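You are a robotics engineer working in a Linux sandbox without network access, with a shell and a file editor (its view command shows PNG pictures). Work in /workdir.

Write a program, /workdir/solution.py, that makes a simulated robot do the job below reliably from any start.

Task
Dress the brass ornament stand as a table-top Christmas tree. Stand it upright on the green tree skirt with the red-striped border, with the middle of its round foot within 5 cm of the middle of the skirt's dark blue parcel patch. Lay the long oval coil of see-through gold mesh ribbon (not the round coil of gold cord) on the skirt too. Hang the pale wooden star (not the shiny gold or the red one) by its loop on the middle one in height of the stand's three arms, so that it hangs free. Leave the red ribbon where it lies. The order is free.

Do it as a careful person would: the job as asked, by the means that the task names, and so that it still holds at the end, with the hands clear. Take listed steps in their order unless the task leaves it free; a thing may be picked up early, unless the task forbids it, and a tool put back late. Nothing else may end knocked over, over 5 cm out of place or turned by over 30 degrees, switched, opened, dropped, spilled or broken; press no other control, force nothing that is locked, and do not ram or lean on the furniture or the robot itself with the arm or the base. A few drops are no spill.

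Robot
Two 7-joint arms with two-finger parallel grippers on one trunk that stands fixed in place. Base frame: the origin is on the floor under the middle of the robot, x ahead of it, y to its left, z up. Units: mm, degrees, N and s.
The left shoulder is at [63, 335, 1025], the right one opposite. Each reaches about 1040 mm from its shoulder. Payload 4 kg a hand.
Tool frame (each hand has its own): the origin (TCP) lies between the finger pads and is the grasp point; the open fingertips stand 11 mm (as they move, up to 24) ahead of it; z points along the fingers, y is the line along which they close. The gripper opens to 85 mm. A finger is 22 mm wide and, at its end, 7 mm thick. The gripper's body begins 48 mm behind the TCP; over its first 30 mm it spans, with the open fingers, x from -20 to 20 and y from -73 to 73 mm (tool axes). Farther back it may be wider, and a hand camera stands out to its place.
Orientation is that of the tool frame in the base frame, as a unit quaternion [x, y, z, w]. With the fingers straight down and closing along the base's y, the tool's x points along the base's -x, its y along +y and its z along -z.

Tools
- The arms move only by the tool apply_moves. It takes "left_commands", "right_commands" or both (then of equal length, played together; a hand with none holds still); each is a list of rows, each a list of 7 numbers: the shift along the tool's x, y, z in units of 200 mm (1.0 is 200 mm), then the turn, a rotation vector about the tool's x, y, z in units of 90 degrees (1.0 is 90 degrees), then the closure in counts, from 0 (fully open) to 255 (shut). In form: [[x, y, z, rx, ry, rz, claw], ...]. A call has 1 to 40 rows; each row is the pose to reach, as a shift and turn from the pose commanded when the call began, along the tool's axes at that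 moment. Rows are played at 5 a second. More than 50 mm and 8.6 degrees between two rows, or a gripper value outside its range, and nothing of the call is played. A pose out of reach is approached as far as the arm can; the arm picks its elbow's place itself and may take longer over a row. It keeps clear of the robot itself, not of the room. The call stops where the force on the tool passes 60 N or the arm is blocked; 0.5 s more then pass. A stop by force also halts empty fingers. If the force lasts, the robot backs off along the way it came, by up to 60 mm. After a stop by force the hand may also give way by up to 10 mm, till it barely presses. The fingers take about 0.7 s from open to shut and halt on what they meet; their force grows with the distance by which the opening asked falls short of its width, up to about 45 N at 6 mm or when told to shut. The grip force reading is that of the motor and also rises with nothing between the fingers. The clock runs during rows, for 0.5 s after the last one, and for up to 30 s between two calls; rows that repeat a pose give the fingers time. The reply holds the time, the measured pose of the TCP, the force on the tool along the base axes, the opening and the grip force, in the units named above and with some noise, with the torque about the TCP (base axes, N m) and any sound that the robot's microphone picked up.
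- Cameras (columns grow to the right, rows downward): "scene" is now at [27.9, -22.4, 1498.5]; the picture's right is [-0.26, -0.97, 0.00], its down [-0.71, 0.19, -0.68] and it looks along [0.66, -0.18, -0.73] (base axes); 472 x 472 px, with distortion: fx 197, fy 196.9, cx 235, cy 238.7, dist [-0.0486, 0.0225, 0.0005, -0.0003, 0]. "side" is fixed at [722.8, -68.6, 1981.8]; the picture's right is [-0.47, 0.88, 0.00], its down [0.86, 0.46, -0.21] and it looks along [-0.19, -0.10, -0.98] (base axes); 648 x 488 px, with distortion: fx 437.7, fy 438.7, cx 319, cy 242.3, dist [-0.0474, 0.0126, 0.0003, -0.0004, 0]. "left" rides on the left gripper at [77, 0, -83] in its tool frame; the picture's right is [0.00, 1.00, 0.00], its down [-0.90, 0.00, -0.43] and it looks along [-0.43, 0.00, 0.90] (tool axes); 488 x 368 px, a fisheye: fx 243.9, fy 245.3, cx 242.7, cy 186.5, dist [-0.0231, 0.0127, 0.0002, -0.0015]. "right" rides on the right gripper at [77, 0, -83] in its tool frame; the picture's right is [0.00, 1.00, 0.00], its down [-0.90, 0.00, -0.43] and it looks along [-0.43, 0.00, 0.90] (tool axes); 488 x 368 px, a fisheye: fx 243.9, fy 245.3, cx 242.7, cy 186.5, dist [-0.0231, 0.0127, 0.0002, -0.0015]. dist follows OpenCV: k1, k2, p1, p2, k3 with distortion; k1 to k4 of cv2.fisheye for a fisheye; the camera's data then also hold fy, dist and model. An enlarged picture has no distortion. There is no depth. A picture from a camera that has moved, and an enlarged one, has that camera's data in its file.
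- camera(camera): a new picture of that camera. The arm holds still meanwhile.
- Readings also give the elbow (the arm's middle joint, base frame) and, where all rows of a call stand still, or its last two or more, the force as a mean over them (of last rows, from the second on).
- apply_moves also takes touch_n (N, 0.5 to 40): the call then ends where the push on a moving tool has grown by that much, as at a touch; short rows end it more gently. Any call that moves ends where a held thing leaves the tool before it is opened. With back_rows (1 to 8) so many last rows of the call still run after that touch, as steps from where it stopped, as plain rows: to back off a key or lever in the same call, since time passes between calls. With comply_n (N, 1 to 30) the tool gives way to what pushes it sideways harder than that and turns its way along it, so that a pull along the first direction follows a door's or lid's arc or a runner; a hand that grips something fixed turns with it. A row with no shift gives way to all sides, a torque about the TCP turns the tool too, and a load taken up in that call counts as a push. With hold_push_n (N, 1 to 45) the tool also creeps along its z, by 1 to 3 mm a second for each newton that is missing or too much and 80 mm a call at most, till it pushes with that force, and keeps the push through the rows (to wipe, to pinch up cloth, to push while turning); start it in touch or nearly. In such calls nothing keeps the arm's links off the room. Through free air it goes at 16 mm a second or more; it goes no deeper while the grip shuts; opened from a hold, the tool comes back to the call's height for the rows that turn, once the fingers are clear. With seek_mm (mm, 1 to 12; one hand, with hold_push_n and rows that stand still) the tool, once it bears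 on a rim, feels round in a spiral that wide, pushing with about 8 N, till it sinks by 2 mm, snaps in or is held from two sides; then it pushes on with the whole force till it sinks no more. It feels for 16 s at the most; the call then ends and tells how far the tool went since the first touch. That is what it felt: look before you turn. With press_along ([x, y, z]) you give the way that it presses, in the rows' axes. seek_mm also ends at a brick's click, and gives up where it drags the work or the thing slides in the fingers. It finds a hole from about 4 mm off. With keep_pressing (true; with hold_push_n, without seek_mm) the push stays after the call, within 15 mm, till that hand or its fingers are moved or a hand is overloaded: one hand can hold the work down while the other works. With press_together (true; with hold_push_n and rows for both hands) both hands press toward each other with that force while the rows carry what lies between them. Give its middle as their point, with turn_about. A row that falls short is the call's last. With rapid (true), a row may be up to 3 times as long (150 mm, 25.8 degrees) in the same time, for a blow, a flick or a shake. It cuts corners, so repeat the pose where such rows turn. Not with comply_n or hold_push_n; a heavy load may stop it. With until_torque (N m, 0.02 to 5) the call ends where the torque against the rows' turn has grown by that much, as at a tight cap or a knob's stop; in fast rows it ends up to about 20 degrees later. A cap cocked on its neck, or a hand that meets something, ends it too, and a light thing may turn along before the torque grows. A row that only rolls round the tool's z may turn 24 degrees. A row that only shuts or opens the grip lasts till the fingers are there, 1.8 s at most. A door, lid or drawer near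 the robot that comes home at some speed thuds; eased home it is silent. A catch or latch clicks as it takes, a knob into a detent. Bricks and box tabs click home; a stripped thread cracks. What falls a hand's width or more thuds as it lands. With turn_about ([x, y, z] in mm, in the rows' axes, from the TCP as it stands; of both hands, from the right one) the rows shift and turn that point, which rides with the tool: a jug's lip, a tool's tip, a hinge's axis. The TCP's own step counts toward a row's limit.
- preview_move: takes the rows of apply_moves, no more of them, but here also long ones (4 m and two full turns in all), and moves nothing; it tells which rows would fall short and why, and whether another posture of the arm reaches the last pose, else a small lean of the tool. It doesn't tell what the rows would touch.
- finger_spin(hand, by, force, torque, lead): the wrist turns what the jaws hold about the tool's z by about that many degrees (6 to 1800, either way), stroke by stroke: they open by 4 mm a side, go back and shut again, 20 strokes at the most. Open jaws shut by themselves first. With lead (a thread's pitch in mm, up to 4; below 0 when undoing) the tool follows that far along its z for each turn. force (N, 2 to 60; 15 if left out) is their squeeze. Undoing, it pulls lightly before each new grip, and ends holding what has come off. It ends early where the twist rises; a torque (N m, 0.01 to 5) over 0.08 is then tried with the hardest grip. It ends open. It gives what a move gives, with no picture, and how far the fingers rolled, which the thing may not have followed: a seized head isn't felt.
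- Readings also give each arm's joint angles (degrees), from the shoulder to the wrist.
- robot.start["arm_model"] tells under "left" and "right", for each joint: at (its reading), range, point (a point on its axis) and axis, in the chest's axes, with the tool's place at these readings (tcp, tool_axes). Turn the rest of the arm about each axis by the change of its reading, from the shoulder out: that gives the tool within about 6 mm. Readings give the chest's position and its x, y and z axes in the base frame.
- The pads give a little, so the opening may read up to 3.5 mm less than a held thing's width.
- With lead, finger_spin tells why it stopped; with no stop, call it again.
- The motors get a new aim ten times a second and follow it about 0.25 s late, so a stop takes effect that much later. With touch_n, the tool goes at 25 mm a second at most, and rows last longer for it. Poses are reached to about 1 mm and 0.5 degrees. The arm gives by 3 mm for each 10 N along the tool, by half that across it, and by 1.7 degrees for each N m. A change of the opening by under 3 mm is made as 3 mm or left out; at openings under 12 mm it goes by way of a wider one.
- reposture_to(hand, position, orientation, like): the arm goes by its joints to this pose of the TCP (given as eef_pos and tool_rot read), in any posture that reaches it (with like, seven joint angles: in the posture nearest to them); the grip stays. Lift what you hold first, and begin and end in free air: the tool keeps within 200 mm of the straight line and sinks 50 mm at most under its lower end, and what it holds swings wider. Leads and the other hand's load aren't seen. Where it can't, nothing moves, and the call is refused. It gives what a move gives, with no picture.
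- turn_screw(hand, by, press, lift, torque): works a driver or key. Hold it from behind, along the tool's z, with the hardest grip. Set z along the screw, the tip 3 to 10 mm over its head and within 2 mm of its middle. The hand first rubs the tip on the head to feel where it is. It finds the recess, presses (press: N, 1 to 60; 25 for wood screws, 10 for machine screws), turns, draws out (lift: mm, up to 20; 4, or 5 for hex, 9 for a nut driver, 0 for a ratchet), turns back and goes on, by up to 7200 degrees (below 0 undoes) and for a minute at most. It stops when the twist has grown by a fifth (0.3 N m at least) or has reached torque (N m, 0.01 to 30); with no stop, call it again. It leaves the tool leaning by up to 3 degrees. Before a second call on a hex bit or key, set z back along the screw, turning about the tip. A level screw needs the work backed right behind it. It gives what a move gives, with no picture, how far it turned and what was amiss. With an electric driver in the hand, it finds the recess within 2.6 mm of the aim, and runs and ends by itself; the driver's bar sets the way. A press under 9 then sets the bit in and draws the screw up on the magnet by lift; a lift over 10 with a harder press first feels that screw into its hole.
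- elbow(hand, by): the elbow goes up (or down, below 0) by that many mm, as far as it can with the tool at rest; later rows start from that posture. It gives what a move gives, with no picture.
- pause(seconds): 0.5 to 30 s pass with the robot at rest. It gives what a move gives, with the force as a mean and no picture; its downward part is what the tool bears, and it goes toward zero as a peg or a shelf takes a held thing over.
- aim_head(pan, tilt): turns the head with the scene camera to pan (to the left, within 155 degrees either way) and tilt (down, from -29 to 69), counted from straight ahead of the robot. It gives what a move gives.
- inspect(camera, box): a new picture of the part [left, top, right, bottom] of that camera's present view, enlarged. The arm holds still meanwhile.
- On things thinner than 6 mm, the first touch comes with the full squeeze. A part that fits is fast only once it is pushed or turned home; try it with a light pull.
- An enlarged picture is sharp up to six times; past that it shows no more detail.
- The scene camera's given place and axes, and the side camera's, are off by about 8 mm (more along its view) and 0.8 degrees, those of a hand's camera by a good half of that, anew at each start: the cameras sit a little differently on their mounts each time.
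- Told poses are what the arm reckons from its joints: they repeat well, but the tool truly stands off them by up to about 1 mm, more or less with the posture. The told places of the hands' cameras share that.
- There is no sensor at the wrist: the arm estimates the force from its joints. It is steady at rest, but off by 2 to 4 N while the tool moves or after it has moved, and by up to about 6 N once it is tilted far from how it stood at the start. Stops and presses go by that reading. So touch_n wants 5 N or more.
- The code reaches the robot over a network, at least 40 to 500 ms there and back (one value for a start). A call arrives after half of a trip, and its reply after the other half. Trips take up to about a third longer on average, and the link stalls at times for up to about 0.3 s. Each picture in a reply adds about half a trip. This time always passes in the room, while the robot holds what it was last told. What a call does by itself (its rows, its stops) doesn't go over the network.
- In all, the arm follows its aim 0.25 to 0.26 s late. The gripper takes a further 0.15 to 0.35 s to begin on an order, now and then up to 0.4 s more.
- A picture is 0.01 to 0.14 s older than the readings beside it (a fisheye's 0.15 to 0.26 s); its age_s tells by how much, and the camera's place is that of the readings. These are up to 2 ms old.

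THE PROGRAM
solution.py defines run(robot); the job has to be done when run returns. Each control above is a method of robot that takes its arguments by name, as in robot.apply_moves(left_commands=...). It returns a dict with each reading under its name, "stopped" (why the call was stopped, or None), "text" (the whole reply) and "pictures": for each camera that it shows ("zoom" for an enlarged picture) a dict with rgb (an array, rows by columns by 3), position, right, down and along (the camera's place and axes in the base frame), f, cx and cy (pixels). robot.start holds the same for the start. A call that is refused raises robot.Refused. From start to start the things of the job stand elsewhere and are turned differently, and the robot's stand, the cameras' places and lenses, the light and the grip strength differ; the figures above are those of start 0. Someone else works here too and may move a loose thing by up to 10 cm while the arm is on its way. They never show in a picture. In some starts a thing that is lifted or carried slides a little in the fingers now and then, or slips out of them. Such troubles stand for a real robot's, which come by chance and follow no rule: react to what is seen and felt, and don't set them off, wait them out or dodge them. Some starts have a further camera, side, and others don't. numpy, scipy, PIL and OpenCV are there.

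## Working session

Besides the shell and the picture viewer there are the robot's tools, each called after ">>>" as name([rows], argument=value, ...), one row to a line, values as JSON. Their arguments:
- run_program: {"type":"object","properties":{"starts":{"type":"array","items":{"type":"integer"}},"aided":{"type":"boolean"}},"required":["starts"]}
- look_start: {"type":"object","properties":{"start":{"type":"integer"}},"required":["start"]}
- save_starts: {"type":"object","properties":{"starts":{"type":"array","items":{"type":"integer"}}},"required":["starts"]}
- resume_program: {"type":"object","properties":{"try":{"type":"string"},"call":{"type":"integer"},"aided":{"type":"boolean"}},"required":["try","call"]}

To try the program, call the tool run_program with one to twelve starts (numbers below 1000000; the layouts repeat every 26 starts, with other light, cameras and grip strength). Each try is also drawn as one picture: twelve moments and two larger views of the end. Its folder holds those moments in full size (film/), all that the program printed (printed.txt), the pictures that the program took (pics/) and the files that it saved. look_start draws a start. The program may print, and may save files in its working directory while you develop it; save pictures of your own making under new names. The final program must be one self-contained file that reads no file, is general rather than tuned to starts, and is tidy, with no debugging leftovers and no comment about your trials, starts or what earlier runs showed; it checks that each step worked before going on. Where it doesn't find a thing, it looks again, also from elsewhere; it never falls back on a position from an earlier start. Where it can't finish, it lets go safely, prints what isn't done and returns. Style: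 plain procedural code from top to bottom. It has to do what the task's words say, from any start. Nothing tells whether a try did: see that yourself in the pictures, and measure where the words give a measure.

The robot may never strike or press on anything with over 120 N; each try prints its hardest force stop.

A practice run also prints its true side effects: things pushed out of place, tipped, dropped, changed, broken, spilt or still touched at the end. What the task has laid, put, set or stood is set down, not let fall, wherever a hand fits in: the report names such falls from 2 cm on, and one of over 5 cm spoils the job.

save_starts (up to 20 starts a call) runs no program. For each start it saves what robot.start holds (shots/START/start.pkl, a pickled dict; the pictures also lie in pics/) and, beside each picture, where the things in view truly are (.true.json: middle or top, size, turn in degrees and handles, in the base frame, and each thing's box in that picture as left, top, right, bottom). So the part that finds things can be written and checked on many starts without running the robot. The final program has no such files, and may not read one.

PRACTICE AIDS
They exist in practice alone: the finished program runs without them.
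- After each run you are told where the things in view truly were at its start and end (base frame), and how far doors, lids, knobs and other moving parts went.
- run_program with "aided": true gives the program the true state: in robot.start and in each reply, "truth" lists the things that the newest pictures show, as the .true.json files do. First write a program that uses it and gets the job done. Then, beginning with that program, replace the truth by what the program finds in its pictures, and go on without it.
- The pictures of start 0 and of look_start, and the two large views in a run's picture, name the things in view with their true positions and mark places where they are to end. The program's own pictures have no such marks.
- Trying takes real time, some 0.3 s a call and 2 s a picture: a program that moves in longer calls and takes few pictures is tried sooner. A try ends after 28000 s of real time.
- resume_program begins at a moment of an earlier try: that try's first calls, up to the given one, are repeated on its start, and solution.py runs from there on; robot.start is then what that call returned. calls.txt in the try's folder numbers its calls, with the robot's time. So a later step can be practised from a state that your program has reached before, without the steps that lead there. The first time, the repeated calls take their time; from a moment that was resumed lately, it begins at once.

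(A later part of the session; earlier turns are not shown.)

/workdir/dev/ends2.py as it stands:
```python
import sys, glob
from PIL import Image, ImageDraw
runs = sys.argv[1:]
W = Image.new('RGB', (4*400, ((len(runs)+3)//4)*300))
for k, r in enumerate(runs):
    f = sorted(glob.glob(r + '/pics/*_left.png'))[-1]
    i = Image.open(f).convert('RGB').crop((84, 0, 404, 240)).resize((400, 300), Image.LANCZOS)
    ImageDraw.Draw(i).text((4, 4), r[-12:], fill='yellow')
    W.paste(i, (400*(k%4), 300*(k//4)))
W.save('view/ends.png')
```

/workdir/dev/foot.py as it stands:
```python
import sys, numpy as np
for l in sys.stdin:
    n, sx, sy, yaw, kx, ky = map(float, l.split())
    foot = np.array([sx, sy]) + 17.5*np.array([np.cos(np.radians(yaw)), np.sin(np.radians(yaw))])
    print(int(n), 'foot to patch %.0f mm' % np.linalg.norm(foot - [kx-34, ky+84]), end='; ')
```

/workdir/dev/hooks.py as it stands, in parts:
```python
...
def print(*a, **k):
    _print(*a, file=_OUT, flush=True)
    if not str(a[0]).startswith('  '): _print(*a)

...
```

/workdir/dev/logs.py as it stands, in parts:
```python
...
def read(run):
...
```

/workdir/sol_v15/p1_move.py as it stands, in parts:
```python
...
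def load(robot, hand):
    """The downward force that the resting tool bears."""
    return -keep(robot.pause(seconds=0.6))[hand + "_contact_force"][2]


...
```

>>> run_program(starts=[186,187,188,189,190,191,192])

```text
start 186: the program ran to its end; ended at 434 s after 212 calls; force stops 0; side effects: none; picture: runs/046_start186/film.png
truly, at the start (base frame, mm): brass ornament stand middle [660.0, -540.0, 952.0], turned -23.0 degrees; tree skirt middle [776.0, 15.0, 766.0], its own corners [[629.0, -136.0, 771.0], [630.0, -136.0, 776.0], [629.0, -136.0, 762.0], [629.0, -136.0, 767.0]], 26% lying open; gold wired mesh ribbon middle [758.0, 331.0, 792.0], its own corners [[620.0, 325.0, 760.0], [620.0, 325.0, 823.0], [781.0, 392.0, 823.0], [781.0, 392.0, 760.0]], 14% lying open; wooden star ornament middle [480.0, -153.0, 764.0], turned 180.0 degrees; middle arm of the stand top [674.0, -477.0, 1022.0], turned -178.0 degrees
truly, at the end (base frame, mm): brass ornament stand middle [776.0, 100.0, 962.0], turned 142.0 degrees; tree skirt middle [776.0, 15.0, 766.0], its own corners [[629.0, -136.0, 771.0], [630.0, -136.0, 776.0], [629.0, -136.0, 762.0], [629.0, -136.0, 767.0]], 26% lying open; gold wired mesh ribbon middle [611.0, 64.0, 806.0], its own corners [[651.0, -68.0, 774.0], [657.0, -67.0, 837.0], [543.0, 60.0, 841.0], [548.0, 62.0, 778.0]], 15% lying open; wooden star ornament middle [746.0, 43.0, 978.0], turned -13.0 degrees; middle arm of the stand top [746.0, 43.0, 1032.0], turned -13.0 degrees; gold cord garland middle [564.0, 597.0, 765.0]; red ribbon middle [696.0, 431.0, 762.0], its own corners [[925.0, 462.0, 767.0], [925.0, 399.0, 767.0], [463.0, 399.0, 762.0], [463.0, 462.0, 762.0]], 38% lying open
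truly, parts that move: right back drawer slides from 0 (shut) to 320 (open) mm: 0 at the start, 0 to 0 on the way, 0 at the end; middle back drawer slides from 0 (shut) to 320 (open) mm: 0 at the start, 0 to 0 on the way, 0 at the end

start 187: the program ran to its end; ended at 344 s after 165 calls; force stops 0; side effects: none; picture: runs/046_start187/film.png
truly, at the start (base frame, mm): brass ornament stand middle [617.0, -277.0, 952.0], turned 88.0 degrees; tree skirt middle [726.0, 65.0, 766.0], its own corners [[579.0, -86.0, 771.0], [580.0, -86.0, 776.0], [579.0, -86.0, 762.0], [579.0, -86.0, 767.0]], 26% lying open; gold wired mesh ribbon middle [708.0, 381.0, 792.0], its own corners [[570.0, 375.0, 760.0], [570.0, 375.0, 823.0], [731.0, 442.0, 823.0], [731.0, 442.0, 760.0]], 14% lying open; wooden star ornament middle [430.0, -103.0, 764.0], turned 180.0 degrees; middle arm of the stand top [554.0, -287.0, 1022.0], turned -67.0 degrees
truly, at the end (base frame, mm): brass ornament stand middle [722.0, 150.0, 962.0], turned 143.0 degrees; tree skirt middle [726.0, 65.0, 766.0], its own corners [[579.0, -86.0, 771.0], [580.0, -86.0, 776.0], [579.0, -86.0, 762.0], [579.0, -86.0, 767.0]], 26% lying open; gold wired mesh ribbon middle [559.0, 86.0, 807.0], its own corners [[598.0, -48.0, 778.0], [603.0, -45.0, 841.0], [497.0, 71.0, 841.0], [491.0, 69.0, 778.0]], 15% lying open; wooden star ornament middle [694.0, 91.0, 978.0], turned -13.0 degrees; middle arm of the stand top [694.0, 92.0, 1032.0], turned -12.0 degrees; gold cord garland middle [514.0, 647.0, 765.0]; red ribbon middle [646.0, 481.0, 762.0], its own corners [[875.0, 512.0, 767.0], [875.0, 449.0, 767.0], [413.0, 449.0, 762.0], [413.0, 512.0, 762.0]], 38% lying open
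truly, parts that move: right back drawer slides from 0 (shut) to 320 (open) mm: 0 at the start, 0 to 0 on the way, 0 at the end; middle back drawer slides from 0 (shut) to 320 (open) mm: 0 at the start, 0 to 0 on the way, 0 at the end

start 188: the program ran to its end; ended at 338 s after 187 calls; force stops 0; side effects: none; picture: runs/046_start188/film.png
truly, at the start (base frame, mm): brass ornament stand middle [527.0, -433.0, 952.0], turned 60.0 degrees; tree skirt middle [776.0, 66.0, 766.0], its own corners [[629.0, -86.0, 771.0], [630.0, -85.0, 776.0], [629.0, -86.0, 762.0], [629.0, -86.0, 767.0]], 26% lying open; gold wired mesh ribbon middle [758.0, 382.0, 792.0], its own corners [[619.0, 375.0, 760.0], [619.0, 375.0, 823.0], [781.0, 442.0, 823.0], [781.0, 442.0, 760.0]], 14% lying open; wooden star ornament middle [480.0, -103.0, 764.0], turned -180.0 degrees; middle arm of the stand top [466.0, -411.0, 1022.0], turned -95.0 degrees
truly, at the end (base frame, mm): brass ornament stand middle [767.0, 150.0, 962.0], turned 138.0 degrees; tree skirt middle [776.0, 66.0, 766.0], its own corners [[629.0, -86.0, 771.0], [630.0, -85.0, 776.0], [629.0, -86.0, 762.0], [629.0, -86.0, 767.0]], 26% lying open; gold wired mesh ribbon middle [606.0, 111.0, 806.0], its own corners [[646.0, -22.0, 775.0], [652.0, -19.0, 838.0], [533.0, 104.0, 841.0], [533.0, 105.0, 778.0]], 15% lying open; wooden star ornament middle [734.0, 94.0, 978.0], turned -18.0 degrees; middle arm of the stand top [734.0, 95.0, 1032.0], turned -17.0 degrees; gold cord garland middle [564.0, 648.0, 765.0]; red ribbon middle [696.0, 481.0, 762.0], its own corners [[925.0, 513.0, 767.0], [925.0, 450.0, 767.0], [463.0, 450.0, 762.0], [463.0, 512.0, 762.0]], 38% lying open
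truly, parts that move: right back drawer slides from 0 (shut) to 320 (open) mm: 0 at the start, 0 to 0 on the way, 0 at the end; middle back drawer slides from 0 (shut) to 320 (open) mm: 0 at the start, 0 to 0 on the way, 0 at the end

start 189: the program ran to its end; ended at 351 s after 174 calls; force stops 0; side effects: none; picture: runs/046_start189/film.png
truly, at the start (base frame, mm): brass ornament stand middle [660.0, -374.0, 952.0], turned -6.0 degrees; tree skirt middle [726.0, 65.0, 766.0], its own corners [[579.0, -86.0, 771.0], [580.0, -86.0, 776.0], [579.0, -86.0, 762.0], [579.0, -86.0, 767.0]], 26% lying open; gold wired mesh ribbon middle [708.0, 381.0, 792.0], its own corners [[570.0, 375.0, 760.0], [570.0, 375.0, 823.0], [731.0, 442.0, 823.0], [731.0, 442.0, 760.0]], 14% lying open; wooden star ornament middle [430.0, -103.0, 764.0], turned 180.0 degrees; middle arm of the stand top [655.0, -309.0, 1022.0], turned -161.0 degrees
truly, at the end (base frame, mm): brass ornament stand middle [722.0, 148.0, 962.0], turned 133.0 degrees; tree skirt middle [726.0, 65.0, 766.0], its own corners [[579.0, -86.0, 771.0], [580.0, -86.0, 776.0], [579.0, -86.0, 762.0], [579.0, -86.0, 767.0]], 26% lying open; gold wired mesh ribbon middle [565.0, 112.0, 806.0], its own corners [[625.0, -17.0, 771.0], [625.0, -17.0, 834.0], [483.0, 105.0, 841.0], [484.0, 106.0, 778.0]], 15% lying open; wooden star ornament middle [684.0, 96.0, 978.0], turned -20.0 degrees; middle arm of the stand top [684.0, 96.0, 1032.0], turned -22.0 degrees; gold cord garland middle [514.0, 647.0, 765.0]; red ribbon middle [646.0, 481.0, 762.0], its own corners [[875.0, 512.0, 767.0], [875.0, 449.0, 767.0], [413.0, 449.0, 762.0], [413.0, 512.0, 762.0]], 38% lying open
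truly, parts that move: right back drawer slides from 0 (shut) to 320 (open) mm: 0 at the start, 0 to 0 on the way, 0 at the end; middle back drawer slides from 0 (shut) to 320 (open) mm: 0 at the start, 0 to 0 on the way, 0 at the end

start 190: the program ran to its end; ended at 426 s after 234 calls; force stops 0; side effects: none; picture: runs/046_start190/film.png
truly, at the start (base frame, mm): brass ornament stand middle [619.0, -361.0, 952.0], turned -66.0 degrees; tree skirt middle [726.0, 65.0, 766.0], its own corners [[579.0, -86.0, 771.0], [580.0, -86.0, 776.0], [579.0, -86.0, 762.0], [579.0, -86.0, 767.0]], 26% lying open; gold wired mesh ribbon middle [708.0, 381.0, 792.0], its own corners [[570.0, 375.0, 760.0], [570.0, 375.0, 823.0], [731.0, 442.0, 823.0], [731.0, 442.0, 760.0]], 14% lying open; wooden star ornament middle [430.0, -103.0, 764.0], turned 180.0 degrees; middle arm of the stand top [671.0, -324.0, 1022.0], turned 139.0 degrees
truly, at the end (base frame, mm): brass ornament stand middle [714.0, 146.0, 962.0], turned 144.0 degrees; tree skirt middle [726.0, 65.0, 766.0], its own corners [[579.0, -86.0, 771.0], [580.0, -86.0, 776.0], [579.0, -86.0, 762.0], [579.0, -86.0, 767.0]], 26% lying open; gold wired mesh ribbon middle [563.0, 95.0, 806.0], its own corners [[634.0, -27.0, 771.0], [634.0, -27.0, 834.0], [493.0, 79.0, 841.0], [487.0, 77.0, 778.0]], 16% lying open; wooden star ornament middle [687.0, 88.0, 978.0], turned -14.0 degrees; middle arm of the stand top [687.0, 88.0, 1032.0], turned -11.0 degrees; gold cord garland middle [514.0, 647.0, 765.0]; red ribbon middle [646.0, 481.0, 762.0], its own corners [[875.0, 512.0, 767.0], [875.0, 449.0, 767.0], [413.0, 449.0, 762.0], [413.0, 512.0, 762.0]], 38% lying open
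truly, parts that move: right back drawer slides from 0 (shut) to 320 (open) mm: 0 at the start, 0 to 0 on the way, 0 at the end; middle back drawer slides from 0 (shut) to 320 (open) mm: 0 at the start, 0 to 0 on the way, 0 at the end

start 191: the program ran to its end; ended at 417 s after 211 calls; force stops 0; side effects: none; picture: runs/046_start191/film.png
truly, at the start (base frame, mm): brass ornament stand middle [542.0, -571.0, 952.0], turned -138.0 degrees; tree skirt middle [676.0, -35.0, 766.0], its own corners [[529.0, -186.0, 771.0], [530.0, -186.0, 776.0], [529.0, -186.0, 762.0], [529.0, -186.0, 767.0]], 26% lying open; gold wired mesh ribbon middle [658.0, 281.0, 792.0], its own corners [[520.0, 275.0, 760.0], [520.0, 275.0, 823.0], [681.0, 342.0, 823.0], [681.0, 342.0, 760.0]], 14% lying open; wooden star ornament middle [380.0, -203.0, 764.0], turned 180.0 degrees; middle arm of the stand top [593.0, -610.0, 1022.0], turned 67.0 degrees
truly, at the end (base frame, mm): brass ornament stand middle [675.0, 46.0, 962.0], turned 156.0 degrees; tree skirt middle [676.0, -35.0, 766.0], its own corners [[529.0, -186.0, 771.0], [530.0, -186.0, 776.0], [529.0, -186.0, 762.0], [529.0, -186.0, 767.0]], 26% lying open; gold wired mesh ribbon middle [528.0, -13.0, 805.0], its own corners [[597.0, -137.0, 771.0], [597.0, -137.0, 834.0], [456.0, -27.0, 841.0], [452.0, -27.0, 778.0]], 16% lying open; wooden star ornament middle [660.0, -12.0, 978.0], turned 2.0 degrees; middle arm of the stand top [660.0, -17.0, 1032.0], turned 1.0 degrees; gold cord garland middle [464.0, 547.0, 765.0]; red ribbon middle [596.0, 381.0, 762.0], its own corners [[825.0, 412.0, 767.0], [825.0, 349.0, 767.0], [363.0, 349.0, 762.0], [363.0, 412.0, 762.0]], 38% lying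 open; pine cone ornament middle [375.0, 730.0, 810.0], turned -90.0 degrees; pine cone ornament middle [450.0, 730.0, 810.0], turned -90.0 degrees; banded green bauble middle [668.0, 475.0, 798.0], turned -135.0 degrees; matte green bauble middle [668.0, 546.0, 798.0], turned -135.0 degrees; silver bell ornament middle [525.0, 730.0, 806.0], turned -90.0 degrees
truly, parts that move: right back drawer slides from 0 (shut) to 320 (open) mm: 0 at the start, 0 to 0 on the way, 0 at the end; middle back drawer slides from 0 (shut) to 320 (open) mm: 0 at the start, 0 to 0 on the way, 0 at the end

start 192: the program ran to its end; ended at 370 s after 196 calls; force stops 0; side effects: none; picture: runs/046_start192/film.png
truly, at the start (base frame, mm): brass ornament stand middle [648.0, -441.0, 952.0], turned -120.0 degrees; tree skirt middle [726.0, 15.0, 766.0], its own corners [[579.0, -136.0, 771.0], [580.0, -136.0, 776.0], [579.0, -136.0, 762.0], [579.0, -136.0, 767.0]], 26% lying open; gold wired mesh ribbon middle [708.0, 331.0, 792.0], its own corners [[570.0, 325.0, 760.0], [570.0, 325.0, 823.0], [731.0, 392.0, 823.0], [731.0, 392.0, 760.0]], 14% lying open; wooden star ornament middle [430.0, -153.0, 764.0], turned 180.0 degrees; middle arm of the stand top [709.0, -463.0, 1022.0], turned 85.0 degrees
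truly, at the end (base frame, mm): brass ornament stand middle [723.0, 101.0, 962.0], turned 143.0 degrees; tree skirt middle [726.0, 15.0, 766.0], its own corners [[579.0, -136.0, 771.0], [580.0, -136.0, 776.0], [579.0, -136.0, 762.0], [579.0, -136.0, 767.0]], 26% lying open; gold wired mesh ribbon middle [565.0, 70.0, 805.0], its own corners [[624.0, -58.0, 771.0], [624.0, -59.0, 834.0], [484.0, 65.0, 841.0], [488.0, 67.0, 778.0]], 15% lying open; wooden star ornament middle [695.0, 43.0, 978.0], turned -13.0 degrees; middle arm of the stand top [695.0, 42.0, 1032.0], turned -12.0 degrees; gold cord garland middle [514.0, 597.0, 765.0]; red ribbon middle [646.0, 431.0, 762.0], its own corners [[875.0, 462.0, 767.0], [875.0, 399.0, 767.0], [413.0, 399.0, 762.0], [413.0, 462.0, 762.0]], 38% lying open
truly, parts that move: right back drawer slides from 0 (shut) to 320 (open) mm: 0 at the start, 0 to 0 on the way, 0 at the end; middle back drawer slides from 0 (shut) to 320 (open) mm: 0 at the start, 0 to 0 on the way, 0 at the end
```

```bash
cd /workdir && python3 dev/steps.py runs/045_* runs/046_*; python3 dev/foot.py <<'E'
179 721 153 142 726 65
180 725 102 141 726 16
181 719 97 142 726 16
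182 725 152 144 726 65
183 721 46 143 726 -35
184 773 43 141 776 -35
185 672 146 145 676 65
186 776 100 142 776 15
187 722 150 143 726 65
188 767 150 138 776 66
189 722 148 133 726 65
190 714 146 144 726 65
191 675 46 156 676 -35
192 723 101 143 726 15
E
python3 dev/ends2.py runs/045_* runs/046_*; md5sum solution.py dev/final_v18.py
```

```text
045_start179 stand carries 2 star picks 1 RLLRRggw21Rggw5Rrrph4L3RRL 
045_start180 stand carries 1 star picks 1 RLLRRggw18Rrrph4L3RRL 
045_start181 stand carries 1 star picks 1 RLLRRggw21Rrrph4L3RRL 
045_start182 stand carries 2 star picks 1 RLLRRggw21Rggw4Rr3ph4L3RRL 
045_start183 stand carries 2 star picks 1 RLLRRggw23rggw5Rrrph4L3RRrL 
045_start184 stand carries 2 star picks 1 RLLRRggw20rggw5Rrrph4L3RRL 
045_start185 stand carries 1 star picks 1 RLLRRggw17Rr3ph4L3RRL 
046_start186 stand carries 2 star picks 1 RLLRRggw22rggw3r4ph4L3RRrL 
046_start187 stand carries 1 star picks 1 RLLRRggw15Rrrph5L3RRL 
046_start188 stand carries 1 star picks 1 RLLRRggw22Rrrph4L3RRhL 
046_start189 stand carries 1 star picks 1 RLLRRggw18r4ph4L3RRrL 
046_start190 stand carries 3 star picks 1 RLLRRggw18Rggw6Rggw3Rrrph4L3RRhL 
046_start191 stand carries 2 star picks 1 RLLRRggw21Rggw4Rrrph4L3RRrL 
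046_start192 stand carries 2 star picks 1 RLLRRggw19Rggw4Rrrph4L3RRL 
179 foot to patch 21 mm; 180 foot to patch 23 mm; 181 foot to patch 15 mm; 182 foot to patch 23 mm; 183 foot to patch 17 mm; 184 foot to patch 18 mm; 185 foot to patch 17 mm; 186 foot to patch 23 mm; 187 foot to patch 20 mm; 188 foot to patch 17 mm; 189 foot to patch 22 mm; 190 foot to patch 11 mm; 191 foot to patch 18 mm; 192 foot to patch 21 mm; ce6c04a6bbef7726ee47ae91bee96f9b  solution.py
ce6c04a6bbef7726ee47ae91bee96f9b  dev/final_v18.py
```

View /workdir/view/ends.png

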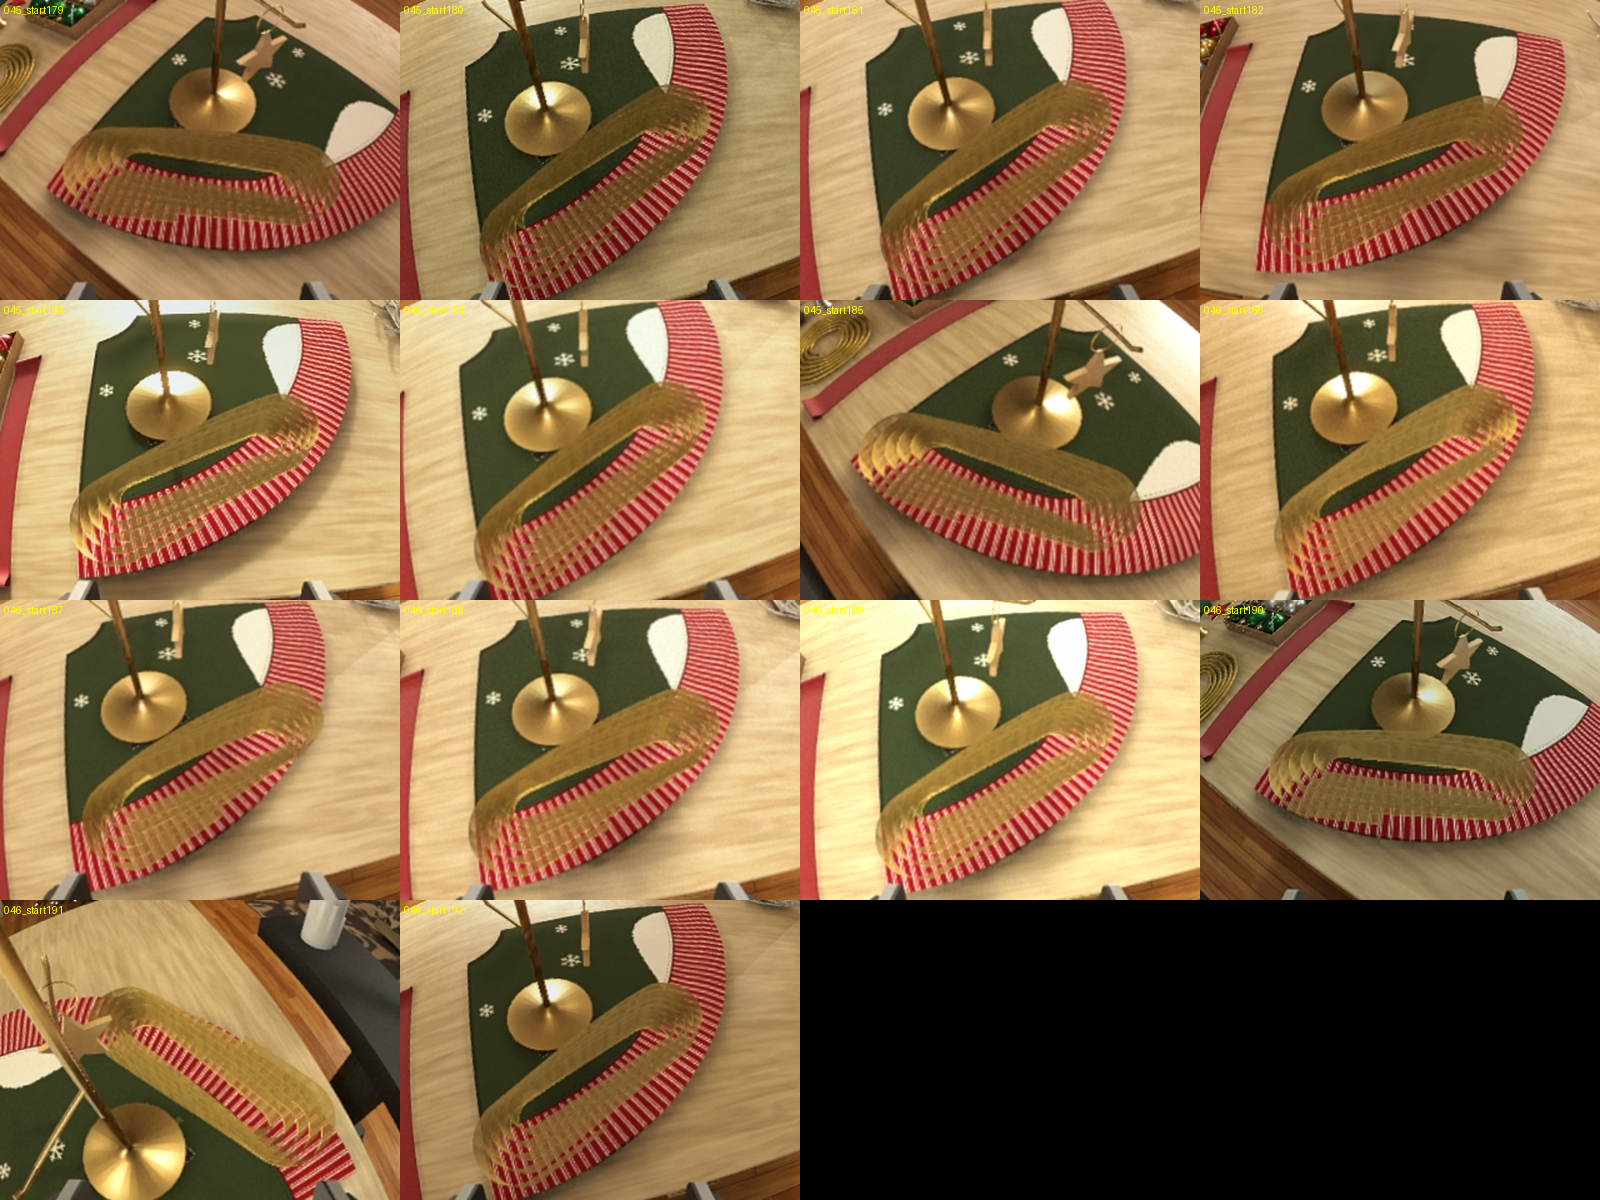

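```bash
cd /workdir && cat > dev/rise.py <<'E'
"""The right hand's rises during a carry, from where the left hand's enlarged pictures were aimed."""
import sys, glob, json, os, numpy as np
for r in sys.argv[1:]:
    fs = sorted(glob.glob(r + '/pics/*.json')); groups = [[]]; last = None
    for f in fs:
        cam = os.path.basename(f)[4:-5]
        if cam == 'zoom' and last == 'left': groups[-1].append(json.load(open(f)))
        elif cam == 'right' and groups[-1]: groups.append([])
        if cam != 'zoom': last = cam
    out = []
    for g in [g for g in groups if g]:
        a = np.array([d['along'] for d in g]); el = np.degrees(np.arcsin(a[:, 2])); az = np.degrees(np.arctan2(a[:, 1], a[:, 0]))
        d = np.diff(el)[1:]; trend = np.array([np.median(d[max(0, k - 2):k + 3]) for k in range(len(d))])
        out.append([(k + 2, round(float(x), 1)) for k, x in enumerate(d - trend) if x > 0.7])
    print(r[-3:], out, end=' | ')
E
python3 dev/rise.py runs/040_start156 runs/040_start160; echo; python3 dev/rise.py runs/044_* runs/045_* runs/046_*
```

```text
156 [[], []] | 160 [[], [], []] | 
167 [[]] | 168 [[]] | 169 [[], [], []] | 170 [[]] | 171 [[]] | 172 [[], []] | 173 [[], []] | 174 [[]] | 175 [[]] | 176 [[]] | 177 [[]] | 178 [[]] | 179 [[], []] | 180 [[]] | 181 [[]] | 182 [[], []] | 183 [[], []] | 184 [[], []] | 185 [[]] | 186 [[], []] | 187 [[]] | 188 [[]] | 189 [[]] | 190 [[], [], []] | 191 [[], []] | 192 [[], []] | 
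```

```bash
cd /workdir && cat runs/040_start156/pics/113_zoom.json; echo; python3 - <<'E'
p='dev/rise.py'; s=open(p).read()
s=s.replace("a = np.array([d['along'] for d in g]);","a = np.array([np.array(d['along']) + np.array(d['right']) * (d['size'][0] / 2 - d['cx']) / d['f'] + np.array(d['down']) * (d['size'][1] / 2 - d['cy']) / d['f'] for d in g]); a /= np.linalg.norm(a, axis=1)[:, None];")
s=s.replace("groups[-1].append(json.load(open(f)))","groups[-1].append(dict(json.load(open(f)), size=Image.open(f[:-4] + 'png').size))").replace("import sys,","from PIL import Image\nimport sys,")
s=s.replace("        out.append(","        if len(sys.argv) < 4: print(np.diff(el).round(1), np.diff(az).round(1))\n        out.append(")
open(p,'w').write(s)
E
python3 dev/rise.py runs/040_start156 runs/040_start160
```

```text
{"position": [393.3, 589.4, 1222.5], "right": [-0.8179, -0.5755, -0.0012], "down": [-0.3733, 0.5321, -0.76], "along": [0.438, -0.6211, -0.6499], "f": 520.3, "cx": 195.3, "cy": 452.0, "age_s": 0.177}
[ 2.3 -0.5 -0.1 -0.3 -0.3  0.3 -0.4  0.2 -0.6 -0.3 -0.7 -0.5 -0.5 -0.6
 -0.8 -0.9 -0.9 -0.8 -0.9 -1.  -0.8] [-0.1  0.7  1.   0.7  1.   0.   0.9  1.1  1.1  1.3  1.3  1.6  1.6  1.8
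  2.6  2.   2.9  3.   3.3  3.6  4.3]
[4.6 4.1 0.4 0.7] [ 0.3 -0.2  0.4  0.2]
156 [[], [(2, 3.4)]] | [2.  1.9] [ 0.1 -0.2]
[ 2.3 -0.4 -0.3 -0.7 -0.2 -0.4 -0.5 -0.6 -0.6 -0.7 -0.7 -1.1 -0.8 -0.9
 -1.3  0.8 -0.9 -1.3 -0.7] [-0.2  0.7  0.7  0.8  0.7  1.   0.9  1.2  1.2  1.4  1.6  1.8  1.8  2.2
  2.3  0.1  2.5  3.   3.3]
[ 4.2 -0.  -0.3  0.5] [-0.2 -0.   0.  -0. ]
160 [[], [(16, 1.7)], []] | 
```

```bash
cd /workdir && sed -i 's/trend = np.array(\[np.median(d\[max(0, k - 2):k + 3\]) for k in range(len(d))\])/trend = np.minimum([np.median(d[max(0, k - 2):k + 3]) for k in range(len(d))], 0.6)/' dev/rise.py && python3 dev/rise.py runs/044_* runs/045_* runs/046_*; echo; python3 - <<'E'
import glob, os, json, numpy as np, cv2
r='runs/040_start156/pics/'
fs=[f for f in sorted(glob.glob(r+'*_left.png')) if 45<int(os.path.basename(f)[:3])<160]
out=[]
for f in fs:
    a=cv2.imread(f).astype(float); b,g,rr=np.moveaxis(a,-1,0)
    m=((g>rr+4)&(g>b+6)&(g<110)).astype(np.uint8); m[:150]=0
    n,l,s,c=cv2.connectedComponentsWithStats(cv2.morphologyEx(m,cv2.MORPH_CLOSE,np.ones((5,5))))
    k=1+np.argmax(s[1:,4]); ys,xs=np.nonzero(l==k)
    out.append('%s:x%d'%(os.path.basename(f)[:3], np.sort(xs)[15]))
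print(' '.join(out))
E
```

```text
167 [[(3, 2.0), (7, 2.7), (22, 0.8)]] | 168 [[]] | 169 [[], [], []] | 170 [[]] | 171 [[]] | 172 [[], [(2, 4.5)]] | 173 [[], []] | 174 [[(14, 0.7)]] | 175 [[(9, 1.0), (16, 1.5)]] | 176 [[]] | 177 [[]] | 178 [[]] | 179 [[], []] | 180 [[]] | 181 [[]] | 182 [[], []] | 183 [[(2, 0.9), (3, 1.7)], []] | 184 [[(9, 1.0)], []] | 185 [[]] | 186 [[], []] | 187 [[]] | 188 [[(2, 1.4), (3, 1.5)]] | 189 [[]] | 190 [[], [], []] | 191 [[], []] | 192 [[], []] | 
049:x165 052:x164 055:x164 059:x165 062:x164 065:x165 069:x165 072:x165 075:x165 079:x165 082:x165 085:x165 089:x165 092:x164 095:x165 099:x165 102:x165 105:x164 109:x165 112:x165 115:x165 118:x165 140:x164 143:x165 146:x165 150:x164 153:x165
```

```bash
cd /workdir && python3 - <<'E'
import glob, os, json, numpy as np, cv2
r='runs/040_start156/pics/'
fs=[f for f in sorted(glob.glob(r+'*_left.png')) if 45<int(os.path.basename(f)[:3])<160]
ref=cv2.imread(fs[0]).astype(np.float32); b,g,rr=np.moveaxis(ref,-1,0)
red=((rr>1.8*g)&(rr>90)).astype(np.uint8); red[:200]=0; red[:, :250]=0
n,l,s,c=cv2.connectedComponentsWithStats(cv2.morphologyEx(red,cv2.MORPH_CLOSE,np.ones((7,7))))
k=1+np.argmax(s[1:,4]); x,y,w,h=s[k,:4]; y0=y+h//2; T=ref[y0:y0+30, x+w-45:x+w+5]; print((x,y,w,h))
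for f in fs:
    a=cv2.imread(f).astype(np.float32)[y0-12:y0+42, x+w-57:x+w+17]
    m=cv2.matchTemplate(a,T,cv2.TM_CCOEFF_NORMED); _,v,_,p=cv2.minMaxLoc(m)
    print('%s:(%d,%d)%.2f'%(os.path.basename(f)[:3],p[0]-12,p[1]-12,v),end=' ')
E
md5sum solution.py
```

```text
(np.int32(267), np.int32(200), np.int32(59), np.int32(70))
049:(0,0)1.00 052:(0,0)1.00 055:(0,0)1.00 059:(0,0)1.00 062:(0,0)1.00 065:(0,0)1.00 069:(0,0)1.00 072:(0,0)1.00 075:(0,0)1.00 079:(0,0)1.00 082:(0,0)1.00 085:(0,0)1.00 089:(0,0)1.00 092:(0,0)1.00 095:(0,0)1.00 099:(0,0)1.00 102:(0,0)1.00 105:(0,0)1.00 109:(0,0)0.99 112:(0,0)0.99 115:(0,0)0.99 118:(0,0)1.00 140:(0,0)1.00 143:(0,0)1.00 146:(0,0)1.00 150:(0,0)1.00 153:(0,0)1.00 ce6c04a6bbef7726ee47ae91bee96f9b  solution.py
```

```bash
cd /workdir && python3 - <<'E'
import glob, os, json, numpy as np, cv2
r='runs/040_start156/'
fs=sorted(glob.glob(r+'film/*.png')); ims=[cv2.imread(f).astype(np.float32) for f in fs]
ref=ims[3]; b,g,rr=np.moveaxis(ref,-1,0)
green=((g>rr)&(g>b+5)&(g<110)).astype(np.uint8); green[:150]=0
n,l,s,c=cv2.connectedComponentsWithStats(green); k=1+np.argmax(s[1:,4]); x,y,w,h=s[k,:4]; print(x,y,w,h)
tiles=[]
for f,a in list(zip(fs,ims))[4:]:
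    t=cv2.resize(a[y-45:y+h+45, x-35:x+w+45].astype(np.uint8),None,fx=2.4,fy=2.4,interpolation=cv2.INTER_CUBIC)
    d=np.abs(a-ref).max(2)[y-45:y+h+45, x-35:x+w+45]; d=cv2.resize(np.clip(d*4,0,255).astype(np.uint8),t.shape[1::-1])
    cv2.putText(t,os.path.basename(f),(3,14),0,0.5,(0,255,255)); tiles.append(np.hstack([t,cv2.cvtColor(d,cv2.COLOR_GRAY2BGR)]))
W=np.vstack([np.hstack(tiles[i:i+2]) for i in range(0,8,2)]); W=cv2.resize(W,None,fx=min(1,1400/W.shape[1]),fy=min(1,1400/W.shape[1]),interpolation=cv2.INTER_AREA); cv2.imwrite('view/d156.png',W); print(W.shape)
E
awk '$1>=112 {printf "%s:%s:%s ", $1,$2,substr($4,1,3)}' runs/040_start156/calls.txt | cut -c1-1300
```

```text
226 166 77 70
(1426, 1400, 3)
112:172.5:cam 113:175.0:app 114:175.1:cam 115:179.6:app 116:181.8:app 117:181.9:cam 118:182.2:ins 119:183.9:app 120:184.0:cam 121:184.3:ins 122:186.7:app 123:186.8:cam 124:187.2:ins 125:189.8:app 126:190.0:cam 127:190.3:ins 128:192.9:app 129:193.1:cam 130:193.4:ins 131:198.4:app 132:200.8:app 133:204.2:app 134:205.5:app 135:208.8:app 136:212.2:rep 137:215.6:rep 138:215.7:cam 139:216.0:ins 140:219.9:rep 141:220.1:cam 142:220.4:ins 143:225.7:rep 144:228.1:rep 145:230.3:rep 146:230.4:cam 147:230.7:ins 148:234.0:app 149:234.1:cam 150:236.2:app 151:240.4:app 152:241.4:app 153:243.5:app 154:246.3:app 155:249.6:rep 156:252.2:rep 157:254.8:rep 158:257.4:rep 159:260.2:rep 160:260.4:cam 161:260.6:ins 162:262.8:app 163:262.9:cam 164:263.2:ins 165:266.8:app 166:266.9:cam 167:267.1:ins 168:269.4:app 169:271.1:app 170:274.5:app 171:274.6:cam 172:274.9:ins 173:277.7:rep 174:280.6:rep 175:283.5:rep 176:286.4:rep 177:289.4:rep 178:293.2:rep 179:293.3:cam 180:299.1:rep 181:302.2:rep 182:302.3:cam 183:307.0:app 184:309.2:app 185:314.1:app 186:320.1:app 187:324.7:app 188:326.6:app 189:329.0:app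 190:330.6:app 191:333.5:rep 192:335.8:rep 193:338.1:rep 194:338.2:cam 195:341.5:rep 196:344.0:rep 197:347.9:rep 198:351.7:rep 199:354.9:rep 200:357.3:rep 201:357.4:cam 202:357.7:ins 203:358.5:cam 204:358.8:in
```

View /workdir/view/d156.png

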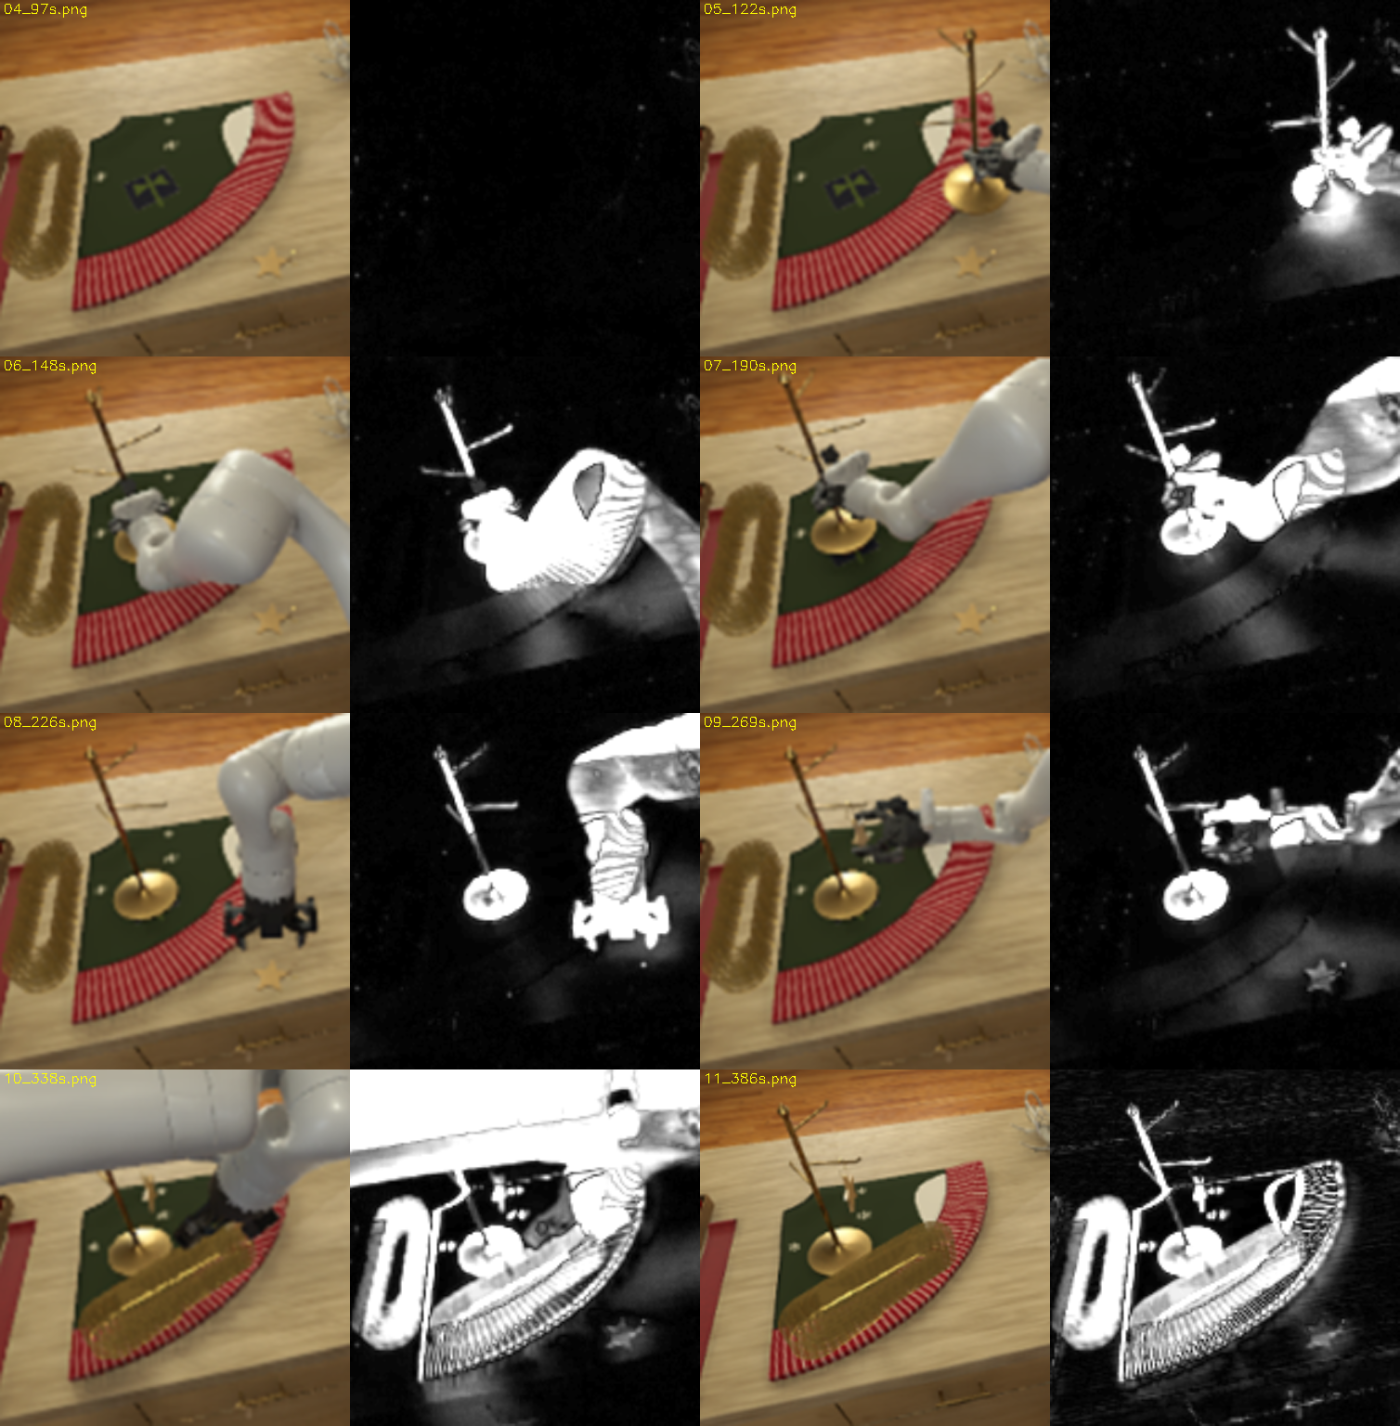

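```bash
cd /workdir && cat > solution.py <<'E'
def run(robot):
    print({k: robot.start.get(k) for k in ("t", "stopped", "left_eef_pos", "left_contact_force", "left_opening")})
E
```

```text
(no output)
```

>>> resume_program(try="040_start156", call=182)

```text
start 156: the program ran to its end; ended at 302 s after 0 calls; force stops 0; side effects: none; picture: runs/047_start156/film.png
truly, at the start (base frame, mm): brass ornament stand middle [489.0, -442.0, 952.0], turned -144.0 degrees; tree skirt middle [726.0, 65.0, 766.0], its own corners [[579.0, -86.0, 771.0], [580.0, -86.0, 776.0], [579.0, -86.0, 762.0], [579.0, -86.0, 767.0]], 26% lying open; gold wired mesh ribbon middle [708.0, 381.0, 792.0], its own corners [[570.0, 375.0, 760.0], [570.0, 375.0, 823.0], [731.0, 442.0, 823.0], [731.0, 442.0, 760.0]], 14% lying open; wooden star ornament middle [430.0, -103.0, 764.0], turned 180.0 degrees; middle arm of the stand top [536.0, -486.0, 1022.0], turned 61.0 degrees
truly, at the end (base frame, mm): brass ornament stand middle [722.0, 154.0, 962.0], turned 144.0 degrees; tree skirt middle [726.0, 65.0, 766.0], its own corners [[579.0, -86.0, 771.0], [580.0, -86.0, 776.0], [579.0, -86.0, 762.0], [579.0, -86.0, 767.0]], 26% lying open; gold wired mesh ribbon middle [708.0, 381.0, 792.0], its own corners [[570.0, 375.0, 760.0], [570.0, 375.0, 823.0], [731.0, 442.0, 823.0], [731.0, 442.0, 760.0]], 14% lying open; wooden star ornament middle [695.0, 97.0, 978.0], turned -14.0 degrees; middle arm of the stand top [694.0, 96.0, 1032.0], turned -11.0 degrees; banded silver bauble middle [789.0, 575.0, 798.0], turned -135.0 degrees; red ribbon middle [646.0, 481.0, 762.0], its own corners [[875.0, 512.0, 767.0], [875.0, 449.0, 767.0], [413.0, 449.0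, 762.0], [413.0, 512.0, 762.0]], 38% lying open; banded green bauble middle [718.0, 575.0, 798.0], turned -135.0 degrees; banded gold bauble middle [859.0, 575.0, 798.0], turned -135.0 degrees; banded red bauble middle [930.0, 575.0, 798.0], turned -135.0 degrees; matte silver bauble middle [789.0, 646.0, 798.0], turned -135.0 degrees; matte green bauble middle [718.0, 646.0, 798.0], turned -135.0 degrees; matte gold bauble middle [859.0, 646.0, 798.0], turned -135.0 degrees; divided bauble box middle [840.0, 630.0, 780.0], turned 180.0 degrees; matte red bauble middle [930.0, 646.0, 798.0], turned -135.0 degrees; shiny silver bauble middle [789.0, 716.0, 798.0], turned -135.0 degrees
truly, parts that move: right back drawer slides from 0 (shut) to 320 (open) mm: 0 at the start, 0 to 0 on the way, 0 at the end; middle back drawer slides from 0 (shut) to 320 (open) mm: 0 at the start, 0 to 0 on the way, 0 at the end
{'t': 302.3, 'stopped': None, 'left_eef_pos': [800.5, 335.9, 881.1], 'left_contact_force': [-0.4, 0.1, 1.1], 'left_opening': 85.0}
```

>>> resume_program(try="040_start156", call=186)

```text
start 156: the program ran to its end; ended at 320 s after 0 calls; force stops 0; side effects: gold ribbon is still touched; picture: runs/048_start156/film.png
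truly, at the start (base frame, mm): brass ornament stand middle [489.0, -442.0, 952.0], turned -144.0 degrees; tree skirt middle [726.0, 65.0, 766.0], its own corners [[579.0, -86.0, 771.0], [580.0, -86.0, 776.0], [579.0, -86.0, 762.0], [579.0, -86.0, 767.0]], 26% lying open; gold wired mesh ribbon middle [708.0, 381.0, 792.0], its own corners [[570.0, 375.0, 760.0], [570.0, 375.0, 823.0], [731.0, 442.0, 823.0], [731.0, 442.0, 760.0]], 14% lying open; wooden star ornament middle [430.0, -103.0, 764.0], turned 180.0 degrees; middle arm of the stand top [536.0, -486.0, 1022.0], turned 61.0 degrees
truly, at the end (base frame, mm): brass ornament stand middle [726.0, 168.0, 962.0], turned 145.0 degrees; tree skirt middle [731.0, 79.0, 766.0], its own corners [[590.0, -74.0, 771.0], [592.0, -73.0, 776.0], [590.0, -74.0, 762.0], [590.0, -74.0, 767.0]], 26% lying open; gold wired mesh ribbon middle [567.0, 102.0, 906.0], its own corners [[630.0, -24.0, 889.0], [617.0, -29.0, 951.0], [510.0, 106.0, 825.0], [509.0, 144.0, 775.0]], 18% lying open; wooden star ornament middle [700.0, 111.0, 978.0], turned -10.0 degrees; middle arm of the stand top [700.0, 109.0, 1032.0], turned -10.0 degrees; red ribbon middle [646.0, 481.0, 762.0], its own corners [[875.0, 512.0, 767.0], [875.0, 449.0, 767.0], [413.0, 449.0, 762.0], [413.0, 512.0, 762.0]], 38% lying open; right back drawer middle [554.0, -42.0, 584.0], slid to 0.0 (shut 0.0, open 320.0); banded green bauble middle [718.0, 575.0, 798.0], turned -135.0 degrees; middle back drawer middle [554.0, 473.0, 584.0], slid to 0.0 (shut 0.0, open 320.0)
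truly, parts that move: middle back drawer slides from 0 (shut) to 320 (open) mm: 0 at the start, 0 to 0 on the way, 0 at the end; right back drawer slides from 0 (shut) to 320 (open) mm: 0 at the start, 0 to 0 on the way, 0 at the end
{'t': 320.1, 'stopped': None, 'left_eef_pos': [564.9, 197.1, 930.9], 'left_contact_force': [1.1, 2.2, 1.3], 'left_opening': 2.7}
```

```bash
cd /workdir && cp dev/final_v18.py solution.py && md5sum solution.py
```

```text
ce6c04a6bbef7726ee47ae91bee96f9b  solution.py
```

```bash
cd /workdir && python3 - <<'E'
import pickle, glob, re, numpy as np
np.set_printoptions(precision=1, suppress=True, linewidth=200)
rows=[]
for f in sorted(glob.glob('runs/02[4-9]_*')+glob.glob('runs/03[0-3]_*')):
    try: L=pickle.load(open(f+'/log.pkl','rb'))
    except Exception: continue
    I=[e for e in L if 'carry_ribbon' in e['tag']]; P=[e for e in L if 'thread_star' in e['tag']]; S=[e for e in L if 'pick_star' in e['tag']]
    if not I or not P or not S: continue
    w=I[0]['world']; rows.append([float(w['table'])-760, w['stand'][2]-770, S[0]['world']['stand'][2]-770, P[0]['world']['star'][2]-760, w['coil'][2]-760, L[-1]['world']['stand'][2]-770])
A=np.array(rows); print(len(A))
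for n,c in zip(('table','stand after arms','stand before arms','star','coil','stand at end'),A.T): print(n, np.percentile(c,[0,10,50,90,100]))
E
cat > solution.py <<'E'
def run(robot):
    print({k: robot.start.get(k) for k in ("t", "stopped", "left_eef_pos", "left_tool_rot", "left_contact_force", "left_opening")})
E
```

```text
39
table [-5.5 -3.8  0.   7.5 12.7]
stand after arms [-2.7 -0.5  0.4  1.7  4.6]
stand before arms [-0.9  0.6  1.7  3.2  5.6]
star [-1.8 -1.   0.4  1.4  2.3]
coil [-5.5 -3.8  0.   7.5 12.7]
stand at end [-2.6 -1.2  0.7  3.   4.6]
```

>>> resume_program(try="040_start156", call=184)

```text
start 156: the program ran to its end; ended at 310 s after 0 calls; force stops 0; side effects: gold ribbon is still touched; picture: runs/049_start156/film.png
truly, at the start (base frame, mm): brass ornament stand middle [489.0, -442.0, 952.0], turned -144.0 degrees; tree skirt middle [726.0, 65.0, 766.0], its own corners [[579.0, -86.0, 771.0], [580.0, -86.0, 776.0], [579.0, -86.0, 762.0], [579.0, -86.0, 767.0]], 26% lying open; gold wired mesh ribbon middle [708.0, 381.0, 792.0], its own corners [[570.0, 375.0, 760.0], [570.0, 375.0, 823.0], [731.0, 442.0, 823.0], [731.0, 442.0, 760.0]], 14% lying open; wooden star ornament middle [430.0, -103.0, 764.0], turned 180.0 degrees; middle arm of the stand top [536.0, -486.0, 1022.0], turned 61.0 degrees
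truly, at the end (base frame, mm): brass ornament stand middle [726.0, 168.0, 962.0], turned 145.0 degrees; tree skirt middle [731.0, 79.0, 766.0], its own corners [[590.0, -74.0, 771.0], [592.0, -73.0, 776.0], [590.0, -74.0, 762.0], [590.0, -74.0, 767.0]], 26% lying open; gold wired mesh ribbon middle [711.0, 378.0, 792.0], its own corners [[574.0, 377.0, 760.0], [574.0, 378.0, 823.0], [731.0, 442.0, 823.0], [731.0, 441.0, 760.0]], 13% lying open; wooden star ornament middle [700.0, 111.0, 978.0], turned -10.0 degrees; middle arm of the stand top [700.0, 109.0, 1032.0], turned -10.0 degrees; red ribbon middle [646.0, 481.0, 762.0], its own corners [[875.0, 512.0, 767.0], [875.0, 449.0, 767.0], [413.0, 449.0, 762.0], [413.0, 512.0, 762.0]], 38% lying open; banded silver bauble middle [789.0, 575.0, 798.0], turned -135.0 degrees; banded green bauble middle [718.0, 575.0, 798.0], turned -135.0 degrees; banded gold bauble middle [859.0, 575.0, 798.0], turned -135.0 degrees; banded red bauble middle [930.0, 575.0, 798.0], turned -135.0 degrees; matte silver bauble middle [789.0, 646.0, 798.0], turned -135.0 degrees; divided bauble box middle [840.0, 630.0, 780.0], turned 180.0 degrees; matte green bauble middle [718.0, 646.0, 798.0], turned -135.0 degrees; matte gold bauble middle [859.0, 646.0, 798.0], turned -135.0 degrees; matte red bauble middle [930.0, 646.0, 798.0], turned -135.0 degrees; middle back drawer middle [554.0, 473.0, 584.0], slid to 0.0 (shut 0.0, open 320.0)
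truly, parts that move: middle back drawer slides from 0 (shut) to 320 (open) mm: 0 at the start, 0 to 0 on the way, 0 at the end
{'t': 309.2, 'stopped': None, 'left_eef_pos': [800.9, 336.3, 793.6], 'left_tool_rot': [0.985, 0.012, 0.174, -0.001], 'left_contact_force': [0.0, -1.1, 3.3], 'left_opening': 2.7}
```

```bash
cd /workdir && cp dev/final_v18.py solution.py && md5sum solution.py
```

```text
ce6c04a6bbef7726ee47ae91bee96f9b  solution.py
```

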